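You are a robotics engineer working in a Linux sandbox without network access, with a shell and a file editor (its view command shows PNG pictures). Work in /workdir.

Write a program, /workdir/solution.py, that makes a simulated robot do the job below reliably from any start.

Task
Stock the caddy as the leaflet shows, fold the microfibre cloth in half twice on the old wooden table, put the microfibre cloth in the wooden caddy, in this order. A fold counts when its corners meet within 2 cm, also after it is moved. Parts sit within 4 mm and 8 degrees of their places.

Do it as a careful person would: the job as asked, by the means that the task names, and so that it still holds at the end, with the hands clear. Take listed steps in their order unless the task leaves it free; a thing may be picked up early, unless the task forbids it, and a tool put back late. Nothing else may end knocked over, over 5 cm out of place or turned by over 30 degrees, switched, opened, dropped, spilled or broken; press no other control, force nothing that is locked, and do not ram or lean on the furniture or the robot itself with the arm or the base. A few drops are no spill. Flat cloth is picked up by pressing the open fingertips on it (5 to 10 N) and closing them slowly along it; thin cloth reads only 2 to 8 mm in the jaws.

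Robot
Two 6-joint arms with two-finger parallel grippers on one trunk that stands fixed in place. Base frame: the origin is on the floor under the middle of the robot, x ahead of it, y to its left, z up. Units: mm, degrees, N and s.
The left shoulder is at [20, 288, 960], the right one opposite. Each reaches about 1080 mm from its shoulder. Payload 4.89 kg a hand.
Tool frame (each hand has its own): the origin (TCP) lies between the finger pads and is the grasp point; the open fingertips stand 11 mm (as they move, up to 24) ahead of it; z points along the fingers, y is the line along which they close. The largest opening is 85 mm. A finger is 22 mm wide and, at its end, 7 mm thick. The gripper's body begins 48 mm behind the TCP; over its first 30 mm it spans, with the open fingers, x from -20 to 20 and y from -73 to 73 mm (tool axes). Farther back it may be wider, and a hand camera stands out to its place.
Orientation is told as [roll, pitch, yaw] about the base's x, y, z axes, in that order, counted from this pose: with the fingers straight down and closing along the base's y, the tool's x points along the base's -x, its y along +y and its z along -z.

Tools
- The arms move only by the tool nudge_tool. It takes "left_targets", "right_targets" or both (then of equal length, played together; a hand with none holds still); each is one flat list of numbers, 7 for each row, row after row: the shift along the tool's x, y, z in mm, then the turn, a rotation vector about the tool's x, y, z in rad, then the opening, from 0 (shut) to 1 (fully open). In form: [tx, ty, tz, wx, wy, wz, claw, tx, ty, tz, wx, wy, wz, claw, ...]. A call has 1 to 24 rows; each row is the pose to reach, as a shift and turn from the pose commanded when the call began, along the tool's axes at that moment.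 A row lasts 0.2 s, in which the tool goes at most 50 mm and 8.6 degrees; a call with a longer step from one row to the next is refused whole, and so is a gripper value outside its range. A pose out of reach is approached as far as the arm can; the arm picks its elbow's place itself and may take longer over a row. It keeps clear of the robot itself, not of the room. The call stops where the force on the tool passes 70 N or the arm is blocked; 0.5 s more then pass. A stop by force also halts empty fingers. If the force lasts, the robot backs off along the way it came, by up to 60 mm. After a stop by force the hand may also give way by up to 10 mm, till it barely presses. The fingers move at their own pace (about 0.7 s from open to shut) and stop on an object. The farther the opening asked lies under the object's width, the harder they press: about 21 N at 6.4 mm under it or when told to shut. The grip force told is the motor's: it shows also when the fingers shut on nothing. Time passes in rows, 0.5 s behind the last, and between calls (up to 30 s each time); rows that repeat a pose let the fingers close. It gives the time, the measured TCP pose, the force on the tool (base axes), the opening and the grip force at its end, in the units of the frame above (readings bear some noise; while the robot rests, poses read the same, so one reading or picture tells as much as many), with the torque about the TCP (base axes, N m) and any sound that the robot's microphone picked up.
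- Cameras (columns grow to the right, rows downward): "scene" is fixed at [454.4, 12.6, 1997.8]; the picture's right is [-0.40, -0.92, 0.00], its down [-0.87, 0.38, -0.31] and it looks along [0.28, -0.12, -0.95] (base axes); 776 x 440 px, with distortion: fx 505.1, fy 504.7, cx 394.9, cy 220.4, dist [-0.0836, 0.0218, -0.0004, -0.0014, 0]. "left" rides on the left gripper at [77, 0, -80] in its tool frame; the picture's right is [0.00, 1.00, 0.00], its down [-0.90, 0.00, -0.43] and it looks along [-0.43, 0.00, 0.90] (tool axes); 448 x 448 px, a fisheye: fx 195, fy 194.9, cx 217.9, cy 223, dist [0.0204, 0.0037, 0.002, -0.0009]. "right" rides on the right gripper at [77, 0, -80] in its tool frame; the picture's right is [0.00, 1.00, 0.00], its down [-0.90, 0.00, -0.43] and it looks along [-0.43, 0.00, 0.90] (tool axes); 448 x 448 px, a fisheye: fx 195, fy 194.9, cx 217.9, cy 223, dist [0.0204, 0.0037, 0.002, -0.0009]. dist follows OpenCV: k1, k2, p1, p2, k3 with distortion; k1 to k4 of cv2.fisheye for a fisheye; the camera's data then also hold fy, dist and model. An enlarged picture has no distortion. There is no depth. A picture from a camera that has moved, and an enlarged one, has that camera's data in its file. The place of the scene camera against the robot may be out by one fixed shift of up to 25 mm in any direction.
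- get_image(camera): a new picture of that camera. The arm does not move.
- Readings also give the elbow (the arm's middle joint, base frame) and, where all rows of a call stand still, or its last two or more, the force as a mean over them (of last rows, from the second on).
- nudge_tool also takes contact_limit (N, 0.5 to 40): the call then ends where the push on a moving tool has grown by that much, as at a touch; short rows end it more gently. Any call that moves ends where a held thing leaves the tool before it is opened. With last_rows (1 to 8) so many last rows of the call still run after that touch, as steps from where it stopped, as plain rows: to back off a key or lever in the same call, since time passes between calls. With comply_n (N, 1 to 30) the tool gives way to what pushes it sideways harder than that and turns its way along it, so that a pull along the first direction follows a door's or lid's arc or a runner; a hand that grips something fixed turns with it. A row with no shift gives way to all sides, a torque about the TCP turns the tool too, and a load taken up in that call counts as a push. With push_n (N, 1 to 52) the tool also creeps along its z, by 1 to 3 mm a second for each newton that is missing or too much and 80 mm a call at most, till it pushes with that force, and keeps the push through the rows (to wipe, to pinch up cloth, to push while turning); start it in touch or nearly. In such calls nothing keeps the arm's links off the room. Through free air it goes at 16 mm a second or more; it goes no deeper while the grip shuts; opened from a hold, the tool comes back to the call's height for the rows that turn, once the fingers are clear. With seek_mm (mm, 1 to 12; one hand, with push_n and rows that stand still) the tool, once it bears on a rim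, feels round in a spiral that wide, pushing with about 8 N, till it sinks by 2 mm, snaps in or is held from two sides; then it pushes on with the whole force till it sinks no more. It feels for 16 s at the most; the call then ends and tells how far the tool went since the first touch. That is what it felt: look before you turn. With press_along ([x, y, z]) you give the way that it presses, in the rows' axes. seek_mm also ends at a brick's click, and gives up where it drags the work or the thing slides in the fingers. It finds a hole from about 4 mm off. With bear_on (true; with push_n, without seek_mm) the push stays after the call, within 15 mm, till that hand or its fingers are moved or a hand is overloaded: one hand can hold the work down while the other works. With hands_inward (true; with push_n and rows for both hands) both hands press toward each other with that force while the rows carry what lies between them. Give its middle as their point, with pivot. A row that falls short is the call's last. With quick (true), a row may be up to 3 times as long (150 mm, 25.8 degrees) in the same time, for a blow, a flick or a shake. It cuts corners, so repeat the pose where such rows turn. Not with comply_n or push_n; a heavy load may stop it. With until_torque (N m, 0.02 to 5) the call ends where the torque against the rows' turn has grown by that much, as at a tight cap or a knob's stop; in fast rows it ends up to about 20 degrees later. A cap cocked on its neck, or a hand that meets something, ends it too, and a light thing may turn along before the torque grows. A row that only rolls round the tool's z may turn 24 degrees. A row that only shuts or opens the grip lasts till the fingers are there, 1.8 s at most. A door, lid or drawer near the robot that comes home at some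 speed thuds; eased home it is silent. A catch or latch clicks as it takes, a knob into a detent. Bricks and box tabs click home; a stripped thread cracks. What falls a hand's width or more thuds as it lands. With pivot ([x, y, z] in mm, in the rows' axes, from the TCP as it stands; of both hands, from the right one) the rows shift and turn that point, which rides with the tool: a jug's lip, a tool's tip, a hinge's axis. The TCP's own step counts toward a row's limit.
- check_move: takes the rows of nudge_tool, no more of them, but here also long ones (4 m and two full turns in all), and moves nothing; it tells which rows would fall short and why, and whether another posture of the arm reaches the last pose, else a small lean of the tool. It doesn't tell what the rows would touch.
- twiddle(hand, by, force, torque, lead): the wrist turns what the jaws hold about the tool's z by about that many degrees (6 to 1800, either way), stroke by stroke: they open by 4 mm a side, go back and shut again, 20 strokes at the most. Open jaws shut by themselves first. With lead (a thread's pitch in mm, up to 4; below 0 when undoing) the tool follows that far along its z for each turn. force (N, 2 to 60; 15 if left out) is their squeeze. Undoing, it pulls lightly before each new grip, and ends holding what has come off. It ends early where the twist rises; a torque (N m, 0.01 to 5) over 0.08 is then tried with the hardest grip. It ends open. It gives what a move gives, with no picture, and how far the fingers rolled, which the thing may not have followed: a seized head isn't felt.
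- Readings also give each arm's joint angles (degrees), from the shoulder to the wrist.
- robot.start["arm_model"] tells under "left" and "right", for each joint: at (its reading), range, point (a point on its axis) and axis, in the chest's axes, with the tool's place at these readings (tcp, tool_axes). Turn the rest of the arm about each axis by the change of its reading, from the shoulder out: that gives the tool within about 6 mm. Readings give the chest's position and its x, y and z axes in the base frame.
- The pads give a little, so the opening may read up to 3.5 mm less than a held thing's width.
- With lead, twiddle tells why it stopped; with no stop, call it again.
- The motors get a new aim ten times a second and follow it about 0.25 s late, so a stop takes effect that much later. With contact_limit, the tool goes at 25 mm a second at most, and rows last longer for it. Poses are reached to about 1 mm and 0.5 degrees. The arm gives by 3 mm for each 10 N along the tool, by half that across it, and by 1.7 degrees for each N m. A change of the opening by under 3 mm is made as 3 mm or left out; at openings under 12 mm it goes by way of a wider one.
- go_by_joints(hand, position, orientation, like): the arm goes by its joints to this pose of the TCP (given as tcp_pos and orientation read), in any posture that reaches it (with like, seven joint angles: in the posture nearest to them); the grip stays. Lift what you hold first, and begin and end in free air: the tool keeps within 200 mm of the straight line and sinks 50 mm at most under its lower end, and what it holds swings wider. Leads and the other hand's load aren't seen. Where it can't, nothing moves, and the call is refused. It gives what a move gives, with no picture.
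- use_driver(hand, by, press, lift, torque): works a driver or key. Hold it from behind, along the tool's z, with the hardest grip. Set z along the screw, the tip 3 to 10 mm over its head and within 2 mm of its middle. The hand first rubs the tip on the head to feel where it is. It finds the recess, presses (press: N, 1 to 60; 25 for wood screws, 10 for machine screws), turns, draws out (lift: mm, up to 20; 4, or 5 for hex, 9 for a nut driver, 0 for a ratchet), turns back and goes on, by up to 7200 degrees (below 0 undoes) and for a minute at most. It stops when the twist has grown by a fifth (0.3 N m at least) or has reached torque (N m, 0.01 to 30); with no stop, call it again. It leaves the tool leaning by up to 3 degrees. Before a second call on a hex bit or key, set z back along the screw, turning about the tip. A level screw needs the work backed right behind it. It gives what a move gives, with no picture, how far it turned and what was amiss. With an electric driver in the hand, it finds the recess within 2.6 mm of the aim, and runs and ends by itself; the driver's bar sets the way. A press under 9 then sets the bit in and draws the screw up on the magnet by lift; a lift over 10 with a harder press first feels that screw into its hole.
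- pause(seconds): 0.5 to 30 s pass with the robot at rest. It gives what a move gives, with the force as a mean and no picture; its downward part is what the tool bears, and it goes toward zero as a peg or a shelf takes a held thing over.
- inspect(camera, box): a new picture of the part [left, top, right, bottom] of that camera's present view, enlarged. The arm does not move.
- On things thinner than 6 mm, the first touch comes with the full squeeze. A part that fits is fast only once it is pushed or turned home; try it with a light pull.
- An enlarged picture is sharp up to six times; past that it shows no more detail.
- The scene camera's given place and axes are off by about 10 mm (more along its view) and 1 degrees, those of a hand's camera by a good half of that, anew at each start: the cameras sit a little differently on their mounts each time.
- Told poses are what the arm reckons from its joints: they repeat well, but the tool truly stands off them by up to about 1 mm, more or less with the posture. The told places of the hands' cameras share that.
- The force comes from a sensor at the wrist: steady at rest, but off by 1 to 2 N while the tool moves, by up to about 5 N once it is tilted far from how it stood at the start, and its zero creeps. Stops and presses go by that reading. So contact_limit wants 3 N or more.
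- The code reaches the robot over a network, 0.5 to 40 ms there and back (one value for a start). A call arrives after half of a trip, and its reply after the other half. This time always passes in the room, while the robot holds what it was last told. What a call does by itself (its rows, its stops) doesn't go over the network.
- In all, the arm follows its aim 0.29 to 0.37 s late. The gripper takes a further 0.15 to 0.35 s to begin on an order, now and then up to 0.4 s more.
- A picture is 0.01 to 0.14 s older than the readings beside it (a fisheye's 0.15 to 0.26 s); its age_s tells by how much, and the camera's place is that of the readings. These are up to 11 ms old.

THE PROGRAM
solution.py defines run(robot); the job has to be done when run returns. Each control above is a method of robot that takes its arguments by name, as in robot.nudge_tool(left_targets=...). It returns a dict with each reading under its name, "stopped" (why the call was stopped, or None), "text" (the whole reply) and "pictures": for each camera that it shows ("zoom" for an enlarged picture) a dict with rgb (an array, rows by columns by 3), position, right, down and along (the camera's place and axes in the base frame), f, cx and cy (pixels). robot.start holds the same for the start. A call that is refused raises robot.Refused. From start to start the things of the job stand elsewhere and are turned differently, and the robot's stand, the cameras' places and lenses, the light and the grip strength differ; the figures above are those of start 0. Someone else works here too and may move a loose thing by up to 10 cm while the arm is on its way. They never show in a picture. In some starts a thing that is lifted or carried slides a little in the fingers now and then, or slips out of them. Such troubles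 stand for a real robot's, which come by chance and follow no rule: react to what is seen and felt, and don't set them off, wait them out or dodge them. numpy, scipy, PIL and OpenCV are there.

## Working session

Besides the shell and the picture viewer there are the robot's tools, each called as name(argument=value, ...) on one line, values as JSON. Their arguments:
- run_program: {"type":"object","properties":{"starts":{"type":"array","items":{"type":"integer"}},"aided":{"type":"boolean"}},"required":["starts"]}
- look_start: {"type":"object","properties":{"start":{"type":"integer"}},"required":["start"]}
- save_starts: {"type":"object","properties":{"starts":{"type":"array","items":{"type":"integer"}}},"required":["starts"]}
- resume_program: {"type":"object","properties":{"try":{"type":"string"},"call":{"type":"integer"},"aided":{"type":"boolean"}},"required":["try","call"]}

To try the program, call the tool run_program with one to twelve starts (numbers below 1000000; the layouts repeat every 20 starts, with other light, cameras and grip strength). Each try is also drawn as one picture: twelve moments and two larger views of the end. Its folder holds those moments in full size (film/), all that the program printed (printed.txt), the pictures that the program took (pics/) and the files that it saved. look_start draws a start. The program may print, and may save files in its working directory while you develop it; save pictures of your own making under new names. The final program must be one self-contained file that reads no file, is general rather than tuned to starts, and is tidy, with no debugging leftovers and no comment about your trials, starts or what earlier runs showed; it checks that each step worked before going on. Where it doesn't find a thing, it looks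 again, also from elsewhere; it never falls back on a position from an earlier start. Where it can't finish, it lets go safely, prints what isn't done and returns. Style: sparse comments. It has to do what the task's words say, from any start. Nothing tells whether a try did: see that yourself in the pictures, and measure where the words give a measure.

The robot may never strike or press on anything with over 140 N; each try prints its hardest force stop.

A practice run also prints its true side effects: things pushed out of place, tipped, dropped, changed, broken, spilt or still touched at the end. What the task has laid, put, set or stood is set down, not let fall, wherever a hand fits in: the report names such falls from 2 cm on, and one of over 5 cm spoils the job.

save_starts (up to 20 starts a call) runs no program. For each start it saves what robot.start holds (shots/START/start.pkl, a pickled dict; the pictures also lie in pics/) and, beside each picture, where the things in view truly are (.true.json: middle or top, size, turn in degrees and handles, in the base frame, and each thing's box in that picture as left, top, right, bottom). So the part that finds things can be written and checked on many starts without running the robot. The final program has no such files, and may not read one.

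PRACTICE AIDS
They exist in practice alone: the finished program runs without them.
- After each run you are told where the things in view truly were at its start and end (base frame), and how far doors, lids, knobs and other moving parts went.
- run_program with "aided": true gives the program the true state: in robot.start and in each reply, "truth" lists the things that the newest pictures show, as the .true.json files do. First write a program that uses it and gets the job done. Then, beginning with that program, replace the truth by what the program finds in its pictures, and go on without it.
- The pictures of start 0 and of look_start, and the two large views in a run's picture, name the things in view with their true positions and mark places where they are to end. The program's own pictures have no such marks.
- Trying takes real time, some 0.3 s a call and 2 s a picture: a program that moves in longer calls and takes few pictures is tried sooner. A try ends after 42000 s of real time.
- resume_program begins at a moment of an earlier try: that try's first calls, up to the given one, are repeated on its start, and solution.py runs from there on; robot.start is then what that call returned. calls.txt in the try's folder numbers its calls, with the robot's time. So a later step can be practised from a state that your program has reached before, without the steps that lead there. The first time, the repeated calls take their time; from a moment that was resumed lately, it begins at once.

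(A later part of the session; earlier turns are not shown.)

resume_program(try="056_start461", call=168, aided=true)

```text
start 461: the program ran to its end; ended at 371 s after 8 calls; force stops 0; side effects: rag is still touched; picture: runs/058_start461/film.png
truly, at the start (base frame, mm): wooden caddy middle [698.0, -45.0, 765.0], turned -90.0 degrees; orange screw jar middle [534.0, -260.0, 780.0], turned -48.0 degrees; green grease tub middle [734.0, -195.0, 776.0], turned 138.0 degrees; blue cleaner can middle [920.0, -193.0, 806.0], turned 117.0 degrees; yellow oil bottle middle [842.0, -247.0, 801.0], turned -49.0 degrees; small black torch middle [916.0, -115.0, 809.0], turned 91.0 degrees; red round brush middle [605.0, -225.0, 803.0], turned -70.0 degrees; microfibre cloth middle [760.0, 253.0, 753.0], its own corners [[575.0, 400.0, 754.0], [613.0, 79.0, 753.0], [934.0, 111.0, 754.0], [896.0, 432.0, 753.0]], 100% lying open; old wooden table top [890.0, 300.0, 750.0], turned -90.0 degrees; wooden caddy top [643.0, -45.0, 756.0], turned -90.0 degrees
truly, at the end (base frame, mm): wooden caddy middle [698.0, -45.0, 765.0], turned -90.0 degrees; orange screw jar middle [817.0, -104.0, 786.0], turned -48.0 degrees; green grease tub middle [820.0, 11.0, 782.0], turned 138.0 degrees; blue cleaner can middle [774.0, -46.0, 812.0], turned 131.0 degrees; yellow oil bottle middle [767.0, -122.0, 807.0], turned -86.0 degrees; small black torch middle [835.0, -44.0, 815.0], turned 85.0 degrees; red round brush middle [767.0, 30.0, 809.0], turned -138.0 degrees; microfibre cloth middle [467.0, 215.0, 772.0], its own corners [[453.0, 137.0, 681.0], [441.0, 140.0, 698.0], [480.0, 142.0, 752.0], [494.0, 148.0, 686.0]], 14% lying open; old wooden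 table top [890.0, 300.0, 750.0], turned -90.0 degrees; wooden caddy top [643.0, -45.0, 756.0], turned -90.0 degrees
hands [464.8 272.2 850.2] [466.2 152.6 850.4] [2.1, 0.1, 89.8] edge 489.0 L4 [441. 140. 698.] 39,2,54 53,8,-12 12,-3,-17
```

```bash
cd /workdir && cat dev/fold.py
```

```text
# Where each hand pinches, from the middle of the ridge that the two raise, and its turn.
IN_LINE = {'left': ([125, 0, 0], 0), 'right': ([-125, 0, 0], 0)}
ABREAST = {'left': ([0, 60, 0], -90), 'right': ([0, -60, 0], 90)}
OFF_CORNER = {'left': ([0, 62, 0], -90), 'right': ([0, -50, 0], 90)}
# The cloth as it lies flat, folded once and folded twice, and how it is pinched then.
Stage = namedtuple('Stage', 'size thickness grips opening tilt push sinking_rows')
OPEN = Stage((318, 318), 6, IN_LINE, 0.5, 0, 7, 3)
STRIP = Stage((322, 158), 12, ABREAST, 0.6, 0, 7, 3)
PACK = Stage((162, 162), 19, OFF_CORNER, 0.75, 12, 9, 5)
STAGES = OPEN, STRIP, PACK


def hand_poses(grips, p, yaw, tilt=0):
    S = turn(yaw) @ turn(tilt, [0, 1, 0])
    return {h: (p + S @ offset, S @ tool(twist)) for h, (offset, twist) in grips.items()}


def rolled(p, R, angle):
    """The right hand's pose, turned about the ridge in its fingertips as far as it stays in reach."""
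    for share in np.linspace(1, 0, 11):
        S = turn(share * angle, -R[:, 0])
        if reachable('right', p + tips(0) * (S @ UP - UP), S @ R):
            break
    return p + tips(0) * (S @ UP - UP), S @ R


def ridge(cloth, stage):
    """The middle and the turn of the line to pinch. The offsets allow for the layers' sliding as they are laid.
    The twice folded cloth is taken round its spine, with the far fingers lower so that they catch the bottom layer."""
    if stage is OPEN:
        p, yaw = cloth.middle + cloth.frame @ [0, -4.5, 0], cloth.yaw + 0.35
    elif stage is STRIP:
        p, yaw = cloth.middle + cloth.frame @ [-10, -3, 0], cloth.yaw - 0.1
    else:
        far_right, far_left = cloth.corners[2:]
        yaw = heading(far_left - far_right) - 90
        p = (far_left + far_right) / 2 + turn(yaw) @ [-22, 0, 0]
    back = turn(yaw) @ turn(stage.tilt, [0, 1, 0]) @ UP
    return at(p, TABLE + stage.thickness + 1) + tips(85 * stage.opening) * back, yaw


class Folder:
    """Folds the cloth and lays it in the caddy, with both hands. Lifted by a line across it, the cloth hangs
    in two halves, which stay together as it is drawn down to one side."""

    def __init__(self, bench):
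        self.bench, self.body = bench, bench.body
        self.near = self.grips = self.seen = None

    def wall(self):
        """How far the caddy reaches to the left."""
        return self.bench.caddy.cloud()[:, 1].max()

    def lane(self, p):
        """A y near the point's that is in reach of both hands and clear of the caddy."""
        return min(p[1], max(175, self.wall() + 160))

    def find(self):
        """The cloth as it lies, seen whole from above, and its stage."""
        bench, body = self.bench, self.body
        if self.near is None:
            self.near = bench.caddy.top + [0, 300, 0]
        for dx, dy, yaw in ((0, 0, 0), (0, 0, 0), (0, 0, 30), (0, 150, 0), (60, -200, -30), (-60, -400, 0), (0, 0, 0)):
            target, R = at(self.near, TABLE) + [dx, dy, 0], tool(yaw)
            view = body.look_with(*leaned('right', target + 415 * UP - R @ body.lens['position'], R, target))
            bench.follow_caddy(view)
            outline, plain = find_cloth(view, target, bench.things())
            if outline is not None:
                cloth = Patch(outline)
                note('cloth', plain, cloth.middle, cloth.yaw, cloth.sides, cloth.area / cloth.size.prod(), cloth=cloth)
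                self.near = cloth.middle
                if plain > 0.97 and apart(cloth.middle, target) < 60:
                    stage = min(STAGES, key=lambda s: np.abs(cloth.size - s.size).max())
                    if np.abs(cloth.size - stage.size).max() > 30 or cloth.area < 0.85 * cloth.size.prod():
                        raise Failed('the cloth does not lie as it should')
                    return cloth, stage
        raise Failed('the cloth is nowhere to be seen whole')

    def in_place(self, cloth, stage):
        """Tells whether a new picture shows the cloth's outline where it was."""
        view, things = self.body.look(), [self.body.left_hand(), self.bench.caddy, *self.bench.things()]
        rim = cloth.outline[::6] * [1, 1, 0]
        out = unit(rim - at(cloth.middle, 0))
        levels = TABLE, TABLE + stage.thickness + 6
        inner, outer = (np.array([rim + d * out + z * UP for z in levels]) for d in (-5, 7))
        seen = (view.sees(inner, things) & view.sees(outer, things)).all(0)
        agrees = (view.shows('blue', inner).max(0) > 0.5) & (view.shows('blue', outer).min(0) < 0.5)
        note('in place', seen.sum(), agrees[seen].mean())
        return agrees[seen].sum() >= 0.7 * seen.sum()

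    def drag(self, cloth, stage, shift):
        """Slides the cloth by the fingertips of one hand, set near its leading edge."""
        body, rim = self.body, cloth.outline - cloth.middle
        p = at(cloth.middle + 0.7 * rim[(unit(rim) @ unit(shift)).argmax()], TABLE + stage.thickness + tips(60) + 1)
        hand = max(HANDS, key=lambda h: posture(h, p, tool())[0])
        R = tool((heading(shift) + 90) % 180 - 90)
        note('drag', hand, p, shift)
        if hand == 'left':
            body.go({'right': (body.pos('right') - [0, 300, 0],)})
        body.go({hand: (*leaned(hand, at(p, 950), R), 0.7)}, {hand: (p + 30 * UP, R)})
        body.go({hand: (p,)}, contact_limit=8)
        body.still({hand: [0.7] * 3}, push_n=5)
        body.go({hand: (body.pos(hand) + shift,)}, step=8, push_n=5)
        body.go({hand: leaned(hand, at(body.pos(hand), 950), R)})
        body.go({'left': PARK})
        self.near = cloth.middle + shift

    def take(self, cloth, stage):
        """Pinches the cloth with both hands; returns the middle and the turn of the ridge."""
        body, (p, yaw) = self.body, ridge(cloth, stage)
        poses = hand_poses(stage.grips, p, yaw, stage.tilt)
        inward = at([self.bench.edge + 165, max(160, self.wall() + stage.size[1] / 2 + 65)] - p[:2], 0)
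        for share in np.linspace(0, 1, 11):
            if all(reachable(h, q + share * inward + 40 * UP, R, 20 if share else 5) for h, (q, R) in poses.items()):
                break
        if share:
            self.drag(cloth, stage, share * inward)
            raise Retry('the cloth lay out of reach')
        for h in ('right', 'left'):
            q, R = poses[h]
            body.go({h: (*leaned(h, at(q, 980) + OUTWARD[h], R), stage.opening)})
        self.grips = stage.grips
        body.go({h: leaned(h, at(q, 900), R) for h, (q, R) in poses.items()},
                {h: (q + 30 * UP, R) for h, (q, R) in poses.items()})
        body.go(poses, hold=1, contact_limit=15)
        if not self.in_place(cloth, stage):
            raise Retry('the cloth was moved')
        self.pinch(stage)
        return p, yaw

    def pinch(self, stage):
        """Presses the fingertips on the cloth and closes them slowly along it."""
        body, rows = self.body, [stage.opening] * stage.sinking_rows + list(np.linspace(stage.opening, 0, 12))
        for _ in range(4):
            if not body.still({h: rows + [0] * 5 for h in HANDS}, push_n=stage.push):
                break
            rows = list(np.arange(min(map(body.width, HANDS)) / 85, 0, -stage.opening / 11))
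        # A fingertip that bears on the table can stall the jaws.
        if max(map(body.width, HANDS)) > 22:
            body.go({h: (body.pos(h) + 3 * UP,) for h in HANDS}, step=2, hold=5)
        note('pinch', *[(body.width(h), body.read[h + '_finger_force'], body.pos(h)[2].item()) for h in HANDS])
        self.check_hold()

    def check_hold(self):
        if not all(2 < self.body.width(h) < 26 for h in HANDS):
            raise Retry('the fingers do not hold the cloth')

    def carry(self, path, step, roll=0):
        """Takes the ridge through places (x, y, z, turn), with the right hand rolled about it."""
        for *p, yaw in path:
            poses = hand_poses(self.grips, np.array(p), yaw)
            poses['right'] = rolled(*poses['right'], roll)
            stop = {h: leaned(h, *pose) for h, pose in poses.items()}
            for _ in range(3):
                stopped = self.body.go(stop, step=step)
                self.check_hold()
                if not stopped:
                    break
            self.near = np.array(p)

    def evening_roll(self, y):
        """Hangs the cloth over the table and looks at its corners. Rolling the right hand shifts the layers against
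        each other; returns the roll that brings the corners together."""
        self.carry([(self.bench.edge + 100, y, 975, 0)], 20)
        self.body.robot.pause(seconds=0.5)
        patch = self.body.pos('right') + grid(np.arange(-60, 60, 0.5), np.arange(-55, 20, 0.5), [-145])[:, :, 0]
        ends = layer_ends(self.body.look(patch[::20, ::20].reshape(-1, 3)), patch)
        note('ends', ends, hang=True)
        return 0 if ends is None else np.clip(4 * (ends[0] - ends[1] - 3), -25, 25)

    def let_go(self):
        body, self.grips = self.body, None
        body.still({h: [max(claw, body.claw[h]) for claw in (0.1, 0.2, 0.3, 0.4, 0.4, 0.4)] for h in HANDS})
        body.go({h: leaned(h, at(body.pos(h), 920), body.rot(h)) for h in HANDS}, step=25)
        body.go({h: leaned(h, at(body.pos(h), 980) + OUTWARD[h], body.rot(h)) for h in HANDS})
        body.go({'left': PARK})

    def set_down(self):
        """Lays what still hangs from the hands on the table, and lets go."""
        body = self.body
        if self.grips:
            p = (body.pos('left') + body.pos('right')) / 2
            if p[2] > 810:
                x, y = self.bench.edge + 200, self.wall() + 190
                body.go(*({h: leaned(h, *pose) for h, pose in hand_poses(self.grips, q, 0).items()}
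                          for q in (at(p, 975), np.array([x - 150, y, 975]), np.array([x, y, 810]))), step=20)
                self.near = np.array([x - 80, y, TABLE])
            self.let_go()

    def fold_once(self, p, yaw):
        x = self.bench.edge + 211
        y = max(self.wall() + 70, min(100, p[1] + 10))
        self.carry([((p[0] + x) / 2, (p[1] + y) / 2, 930, yaw / 2), (x, y - 35, 932, 0)], 15)
        self.carry([(x, y + 10, 915, 0), (x, y + 150, 782, 0), (x, y + 160, 782, 0)], 18)
        self.near -= [0, 70, 0]

    def fold_again(self, p, yaw):
        """The hanging halves are drawn over the table's edge, which keeps them taut."""
        x, y = self.bench.edge, self.lane(p)
        self.carry([(p[0] - 20, p[1], 940, yaw)], 20)
        roll = self.evening_roll(y)
        self.carry([(x - 24, y, 945, 0)], 20, roll)
        self.carry([(x - 24, y, 850, 0), (x + 31, y, 805, 0), (x + 71, y, 797, 0), (x + 178, y, 792, 0)], 16, roll)
        note('laid', roll, hang=True)
        self.near -= [60, 0, 0]

    def caddy_stays(self, caddy):
        hanging = Boxes(self.near, caddy.frame, [[[-120, -90, -190], [25, 90, 0]]])
        self.bench.follow_caddy(self.body.look(), [self.body.left_hand(), hanging])
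        return np.linalg.norm((self.bench.caddy.pose - caddy.pose) * [1, 1, 2, 0]) < 10

    def stow(self, p, yaw):
        """The folded cloth hangs by its spine and is drawn over the caddy's near wall."""
        self.carry([(p[0] - 60, p[1], 945, yaw)], 20)
        roll = min(0, self.evening_roll(self.lane(p)))
        for _ in range(4):
            caddy = self.bench.caddy
            for leg, step in (([(-200, 975)], 25), ([(-200, 908), (-150, 885)], 18), ([(-105, 845)], 18),
                              ([(-56, 808), (-17, 798)], 12)):
                self.carry([(*caddy.point(s, 0, z), caddy.pose[2] + 1.5) for s, z in leg], step, roll)
                if not self.caddy_stays(caddy):
                    self.carry([(*at(self.near, 975), caddy.pose[2])], 20, roll)
                    break
            else:
                self.near = caddy.point(-55, 0, FLOOR)
                note('laid', roll, hang=True)
                return
        raise Failed('the caddy does not keep still')

    def bring_to(self, folds):
        """Works on the cloth till a picture shows that many folds; one more stands for its lying in the caddy."""
        trouble = 'the cloth did not stay as it was laid'
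        for _ in range(7):
            if self.seen is None:
                self.seen = self.find()
            cloth, stage = self.seen
            inside = (self.bench.caddy.ground(0.85 * cloth.corners + 0.15 * cloth.middle) == FLOOR).all()
            if STAGES.index(stage) + (stage is PACK and inside) >= folds:
                return
            self.seen = None
            try:
                (self.fold_once, self.fold_again, self.stow)[STAGES.index(stage)](*self.take(cloth, stage))
                self.let_go()
            except Retry as error:
                note('RETRY', error)
                trouble = error
                self.set_down()
        raise Failed(trouble)
```

```bash
cd /workdir && cat dev/main.py dev/body.py && wc -l dev/*.py | tail -80 && cat dev/e16.py dev/e22.py dev/e23.py dev/opt.py dev/e12.py
```

```text
def run(robot):
    bench = Bench(Body(robot))
    stocker, folder = Stocker(bench), Folder(bench)
    steps = [('finding the things', bench.survey),
             *((f'putting the {kind.name} in its hole', partial(stocker.stock, kind)) for kind in KINDS),
             ('checking the stocked caddy', stocker.check),
             ('the first fold', partial(folder.bring_to, 1)),
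             ('the second fold', partial(folder.bring_to, 2)),
             ('putting the cloth in the caddy', partial(folder.bring_to, 3))]
    for i, (name, step) in enumerate(steps):
        try:
            step()
        except Exception as error:
            print(f'Stopped at {name}: {error}. Not done:', ', '.join(name for name, _ in steps[i:]))
            with suppress(robot.Refused):
                folder.set_down()
                stocker.set_down()
            return
    print('Done: the caddy is stocked, and the cloth lies in it, folded twice.')


PARK = (420, 520, 1080), tool(), 1


class Body:
    """The two arms and the right hand's camera."""

    def __init__(self, robot):
        self.robot = robot
        self.read = dict(robot.start)
        self.claw = {h: min(1.0, self.width(h) / 85) for h in HANDS}
        self.fix = np.zeros(6)
        pic, p, R = robot.start['pictures']['right'], self.pos('right'), self.rot('right')
        self.lens = dict(pic, **{k: R.T @ pic[k] for k in ('right', 'down', 'along')},
                         position=R.T @ (pic['position'] - p))

    def pos(self, h):
        return np.array(self.read[h + '_tcp_pos'], float)

    def rot(self, h):
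        roll, pitch, yaw = self.read[h + '_orientation']
        return tool(yaw, pitch, roll)

    def width(self, h):
        return self.read[h + '_gripper_width']

    def nudge(self, **args):
        """Returns why the call ended early, or None."""
        reply = self.robot.nudge_tool(**args)
        self.read.update(reply)
        return reply['stopped'] or next((key for key in reply if 'out of reach' in key), None)

    def play(self, paths, **options):
        """paths: for each hand a list of (position, rotation, opening)."""
        bases = {h: (self.pos(h), self.rot(h)) for h in paths}
        for i in range(0, len(next(iter(paths.values()))), 24):
            args = {}
            for h, path in paths.items():
                (p0, R0), rows = bases[h], path[i:i + 24]
                args[h + '_targets'] = [float(v) for p, R, claw in rows
                                        for v in (*(p - p0) @ R0, *rotvec(R0.T @ R), np.clip(claw, 0, 1))]
                bases[h], self.claw[h] = rows[-1][:2], rows[-1][2]
            stopped = self.nudge(**args, **options)
            if stopped:
                return stopped
        return None

    def go(self, *stops, step=42.0, hold=0, **options):
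        """Each stop gives (position, rotation, opening) for the hands that move; what is None or left out stays."""
        paths = {h: [(self.pos(h), self.rot(h), self.claw[h])] for h in stops[0]}
        for stop in stops:
            ways, count = {}, 1
            for h, path in paths.items():
                p, R, claw = (old if new is None else new for old, new in zip(path[-1], (*stop[h], None, None)))
                pose, length, angle = way(h, *path[-1][:2], p, R)
                ways[h] = pose, claw
                count = max(count, int(np.ceil(max(length / step, angle / 7.8))))
            for h, (pose, claw) in ways.items():
                paths[h] += [(*pose(t), claw) for t in np.arange(1, count + 1) / count]
        return self.play({h: path[1:] + path[-1:] * hold for h, path in paths.items()}, **options)

    def still(self, claws, **options):
        for h, rows in claws.items():
            self.claw[h] = rows[-1]
        return self.nudge(**{h + '_targets': [float(v) for claw in rows for v in (0, 0, 0, 0, 0, 0, claw)]
                             for h, rows in claws.items()}, **options)

    def view_from(self, p, R, width):
        """What the right hand's camera would cover with the hand at this pose."""
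        pic = dict(self.lens, **{k: R @ self.lens[k] for k in ('right', 'down', 'along')},
                   position=p + R @ self.lens['position'])
        return View(pic, self.fix, (p, R, width))

    def left_hand(self):
        return Boxes(self.pos('left'), self.rot('left'), hand_boxes(self.width('left')))

    def look(self, points=None):
        """A picture from the right hand, enlarged round the points where the lens allows."""
        hand = self.pos('right'), self.rot('right'), self.width('right')
        if points is not None:
            view = self.view_from(*hand)
            uv = view.project(points)
            middle, half = (uv.min(0) + uv.max(0)) / 2, max(np.ptp(uv, axis=0).max() / 2 + 8, 45)
            if half < 125 and np.linalg.norm(np.abs(middle - view.c) + half) < 215:
                box = [float(v) for v in (*(middle - half), *(middle + half))]
                return View(self.robot.inspect(camera='right', box=box)['pictures']['zoom'], self.fix, hand)
        return View(self.robot.get_image(camera='right')['pictures']['right'], self.fix, hand)

    def look_from(self, eye, R):
        p = np.array(eye, float) - R @ self.lens['position']
        while not reachable('right', p, R, 15) and p[0] > 450:
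            p -= 15 * unit(at(p - BASES['right'], 0))
        return self.look_with(p, R)

    def look_with(self, p, R):
        """A picture with the open hand at a pose; where the straight way falls short, it goes nearer the arm's base."""
        if self.go({'right': (p, R, 1)}, hold=2) and np.linalg.norm(p - self.pos('right')) > 30:
            here = self.pos('right')
            nearer = at(here + 150 * unit(at(BASES['right'] - here, 0)), max(here[2], 980))
            self.go({'right': (nearer,)})
            self.go({'right': (None, R)}, {'right': (p, R, 1)}, hold=2)
        return self.look()
   103 dev/body.py
    31 dev/cam.py
    71 dev/cl.py
    56 dev/dbg.py
    37 dev/e1.py
    18 dev/e10.py
    11 dev/e11.py
    12 dev/e12.py
    41 dev/e13.py
    39 dev/e14.py
    64 dev/e15.py
    48 dev/e16.py
    25 dev/e17.py
    10 dev/e18.py
     7 dev/e19.py
    29 dev/e2.py
    21 dev/e20.py
    18 dev/e21.py
    18 dev/e22.py
     7 dev/e23.py
    27 dev/e3.py
    13 dev/e4.py
    29 dev/e5.py
     6 dev/e6.py
    10 dev/e7.py
    52 dev/e8.py
    70 dev/e9.py
     4 dev/ed.py
     7 dev/final.py
   250 dev/fold.py
   153 dev/geo.py
    14 dev/grid.py
    97 dev/head.py
   214 dev/items.py
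    21 dev/j28.py
    16 dev/j29.py
    15 dev/j40.py
    16 dev/j53.py
    19 dev/judge.py
    23 dev/lib.py
    22 dev/lint.py
    11 dev/logm.py
    21 dev/main.py
    20 dev/mont.py
    20 dev/off.py
     1 dev/opt.py
    18 dev/rep.py
    11 dev/rep2.py
   123 dev/scene.py
   242 dev/see.py
     8 dev/sh.py
    52 dev/spy.py
   302 dev/stock.py
    20 dev/t_fold.py
    20 dev/t_fold2.py
    28 dev/t_hang.py
    12 dev/t_hang2.py
    23 dev/t_hang3.py
     9 dev/t_held.py
    16 dev/t_held2.py
    23 dev/t_held3.py
    12 dev/t_leaf.py
    13 dev/t_lie.py
    25 dev/t_lie2.py
    11 dev/t_orig.py
    18 dev/t_pack.py
    35 dev/t_plan.py
    24 dev/t_plan2.py
    20 dev/t_pose.py
    20 dev/t_pose2.py
    17 dev/t_pose3.py
    23 dev/t_reg.py
    14 dev/t_roll.py
    19 dev/t_see.py
    11 dev/t_side.py
    27 dev/t_stage.py
    15 dev/t_strip.py
     1 dev/var.py
    20 dev/var0.py
  3245 total
# resumed at the picture before the stow pinch
def own(body):
    for cam in ('right','left','scene'):
        t=[t for t in body.robot.r.get_image(camera=cam)['truth'] if 'cloth' in t['name']]
        if t: return np.array(t[0]['own_corners'])[[2,3,0,1]]
def rel(c): return ' '.join('%d,%d,%d'%tuple(q) for q in (c-c[3])[:3])
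def side(body,tag,box=(150,175,300,325)):
    TAG[0]=tag; body.robot.inspect(camera='right',box=[float(v) for v in box]); TAG[0]=''
def tipz(body,h):
    w,R=body.width(h),body.rot(h); z=(body.pos(h)+tips(w)*R[:,2])[2]-TABLE; d=abs(R[2,1])*w/2
    return '%.1f/%.1f'%(z+d,z-d)
def trace(body,tag,pic=True):
    if pic: side(body,tag)
    c=own(body); line=f"{tag:8s} L4 {c[3]} | {rel(c)} | w {[round(body.width(h),1) for h in HANDS]} z {[round(body.pos(h)[2],1).item() for h in HANDS]} tips {[tipz(body,h) for h in HANDS]} F {[round(body.read[h+'_contact_force'][2],1) for h in HANDS]}"
    say(line); print(line)
def setup(robot):
    r=robot.pause(seconds=0.5); im=robot.get_image(camera='right')
    robot=Spy(robot); robot.start=dict(r,pictures=im['pictures']); robot.last=r
    T={(t['name'],'top' in t):t for cam in ('scene','left','right') for t in robot.r.get_image(camera=cam)['truth']}
    bench=Bench(Body(robot)); c=T['wooden caddy',False]
    bench.caddy=Caddy([*c['centre'][:2],c['yaw']+90,RIM]); bench.edge=T['old wooden table',True]['top'][0]-401
    f=Folder(bench); f.grips=ABREAST; f.caddy_stays=lambda caddy:True
    body=bench.body
    _,q,yaw=min(ORIG,key=lambda o:np.linalg.norm(body.pos('right')-o[0]))
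    p=at(q,790)+turn(yaw)@[0,60,0]; back=turn(yaw)@turn(12,[0,1,0])@UP
    return f,body,at(p-tips(51)*back+turn(yaw)@[22,0,0],TABLE),yaw
ORIG=[([626.67,178.16,1086.46],[622.58,125.94],2.08),([664.55,166.71,1087.81],[664.49,122.],.6),([698.52,152.84,1090.27],[717.91,123.2],.27),
      ([628.32,179.31,1086.52],[625.04,123.7],1.27),([700.21,151.78,1089.59],[721.06,121.3],.08)]
def approach(f,poses,op):
    body=f.body
    body.go({h:(*leaned(h,at(q,980)+OUTWARD[h]*.6,R),op) for h,(q,R) in poses.items()},
            {h:leaned(h,at(q,880),R) for h,(q,R) in poses.items()},{h:(q+30*UP,R) for h,(q,R) in poses.items()},step=48)
    body.go(poses,hold=1,contact_limit=15); trace(body,'placed',False)
def traced_stow(f,p,yaw,pics=True):
    body=f.body; caddy=f.bench.caddy
    f.carry([(p[0]-60,p[1],945,yaw),(p[0]-110,p[1]-20,975,yaw)],20); trace(body,'lifted',pics)
    x=min((f.bench.edge-24-caddy.top[0])/caddy.frame[0,0],-205)
    for leg,step in (([(x,975)],25),([(x,870),(x+50,830)],18),([(-114,822)],18),([(-54,802),(-12,798)],12)):
        f.carry([(*caddy.point(s,0,z),caddy.pose[2]+1.5) for s,z in leg],step); trace(body,'at %d'%leg[-1][0],pics)
    body.still({h:[max(claw,body.claw[h]) for claw in (0.1,0.2,0.3,0.4,0.4,0.4)] for h in HANDS}); trace(body,'opened',pics)
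    body.go({h:leaned(h,at(body.pos(h),920),body.rot(h)) for h in HANDS},step=25); trace(body,'end',False)
def run(robot):
    try:
        f,body,p,yaw=setup(robot)
        p,yaw=variant(f,body,p,yaw); trace(body,'post')
        f.carry([(p[0]-60,p[1],945,yaw)],20); trace(body,'lifted')
    except Exception: print(traceback.format_exc()[-600:])
    dump()
PATHS={'A':lambda x:(([(x,975)],25),([(x,870),(x+50,830)],18),([(-114,822)],18),([(-56,802),(-17,798)],12)),
       'B':lambda x:(([(-200,975)],25),([(-200,908),(-150,885)],18),([(-105,845)],18),([(-56,808),(-17,798)],12)),
       'C':lambda x:(([(-150,975)],25),([(-150,925),(-135,895)],12),([(-90,842)],12),([(-50,808),(-17,798)],12))}
def run(robot):
    try:
        st=robot.start; pk=list(st.get('pictures') or {}); ck=st.get('clock')
        print(ck,pk)
        v,roll=('C',-22) if pk==['zoom'] else ('A',-22) if pk==['right'] else ('B',-22) if not pk else ('A',0)
        print('variant',v,roll)
        f,body,_,_=setup(robot); f.grips=OFF_CORNER; body.claw={h:0 for h in HANDS}
        trace(body,'hang',False); caddy=f.bench.caddy
        x=min((f.bench.edge-24-caddy.top[0])/caddy.frame[0,0],-205)
        for leg,step in PATHS[v](x):
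            f.carry([(*caddy.point(s,0,z),caddy.pose[2]+1.5) for s,z in leg],step,roll); trace(body,'at %d'%leg[-1][0],False)
        body.still({h:[max(claw,body.claw[h]) for claw in (0.1,0.2,0.3,0.4,0.4,0.4)] for h in HANDS})
        body.go({h:leaned(h,at(body.pos(h),920),body.rot(h)) for h in HANDS},step=25); trace(body,'end',False)
    except Exception: print(traceback.format_exc()[-600:])
    dump()
def run(robot):
    try:
        f,body,_,_=setup(robot); f.grips=OFF_CORNER; body.claw={h:0 for h in HANDS}
        c=own(body); print('hands',body.pos('left'),body.pos('right'),body.read['right_orientation'],'edge',f.bench.edge,'L4',c[3],rel(c))
        body.robot.get_image(camera='left'); side(body,'x',(120,130,330,340))
    except Exception: print(traceback.format_exc()[-600:])
    dump()
STOCK=True
TUNE={}
_run=run; _B=Bench
class Bench(_B):
    def __init__(s,b): super().__init__(b); BENCH.append(s)
BENCH=[]
if not STOCK: Stocker.stock=lambda s,k:None; Stocker.check=lambda s:None
def run(robot):
    t0=time.process_time()
    try: _run(Spy(robot)); print(corners())
    except Exception: say(traceback.format_exc()); print(traceback.format_exc()[-300:])
    say('cpu',time.process_time()-t0)
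    dump(fix=BENCH[0].body.fix,pose=BENCH[0].caddy.pose,tune=TUNE)
```

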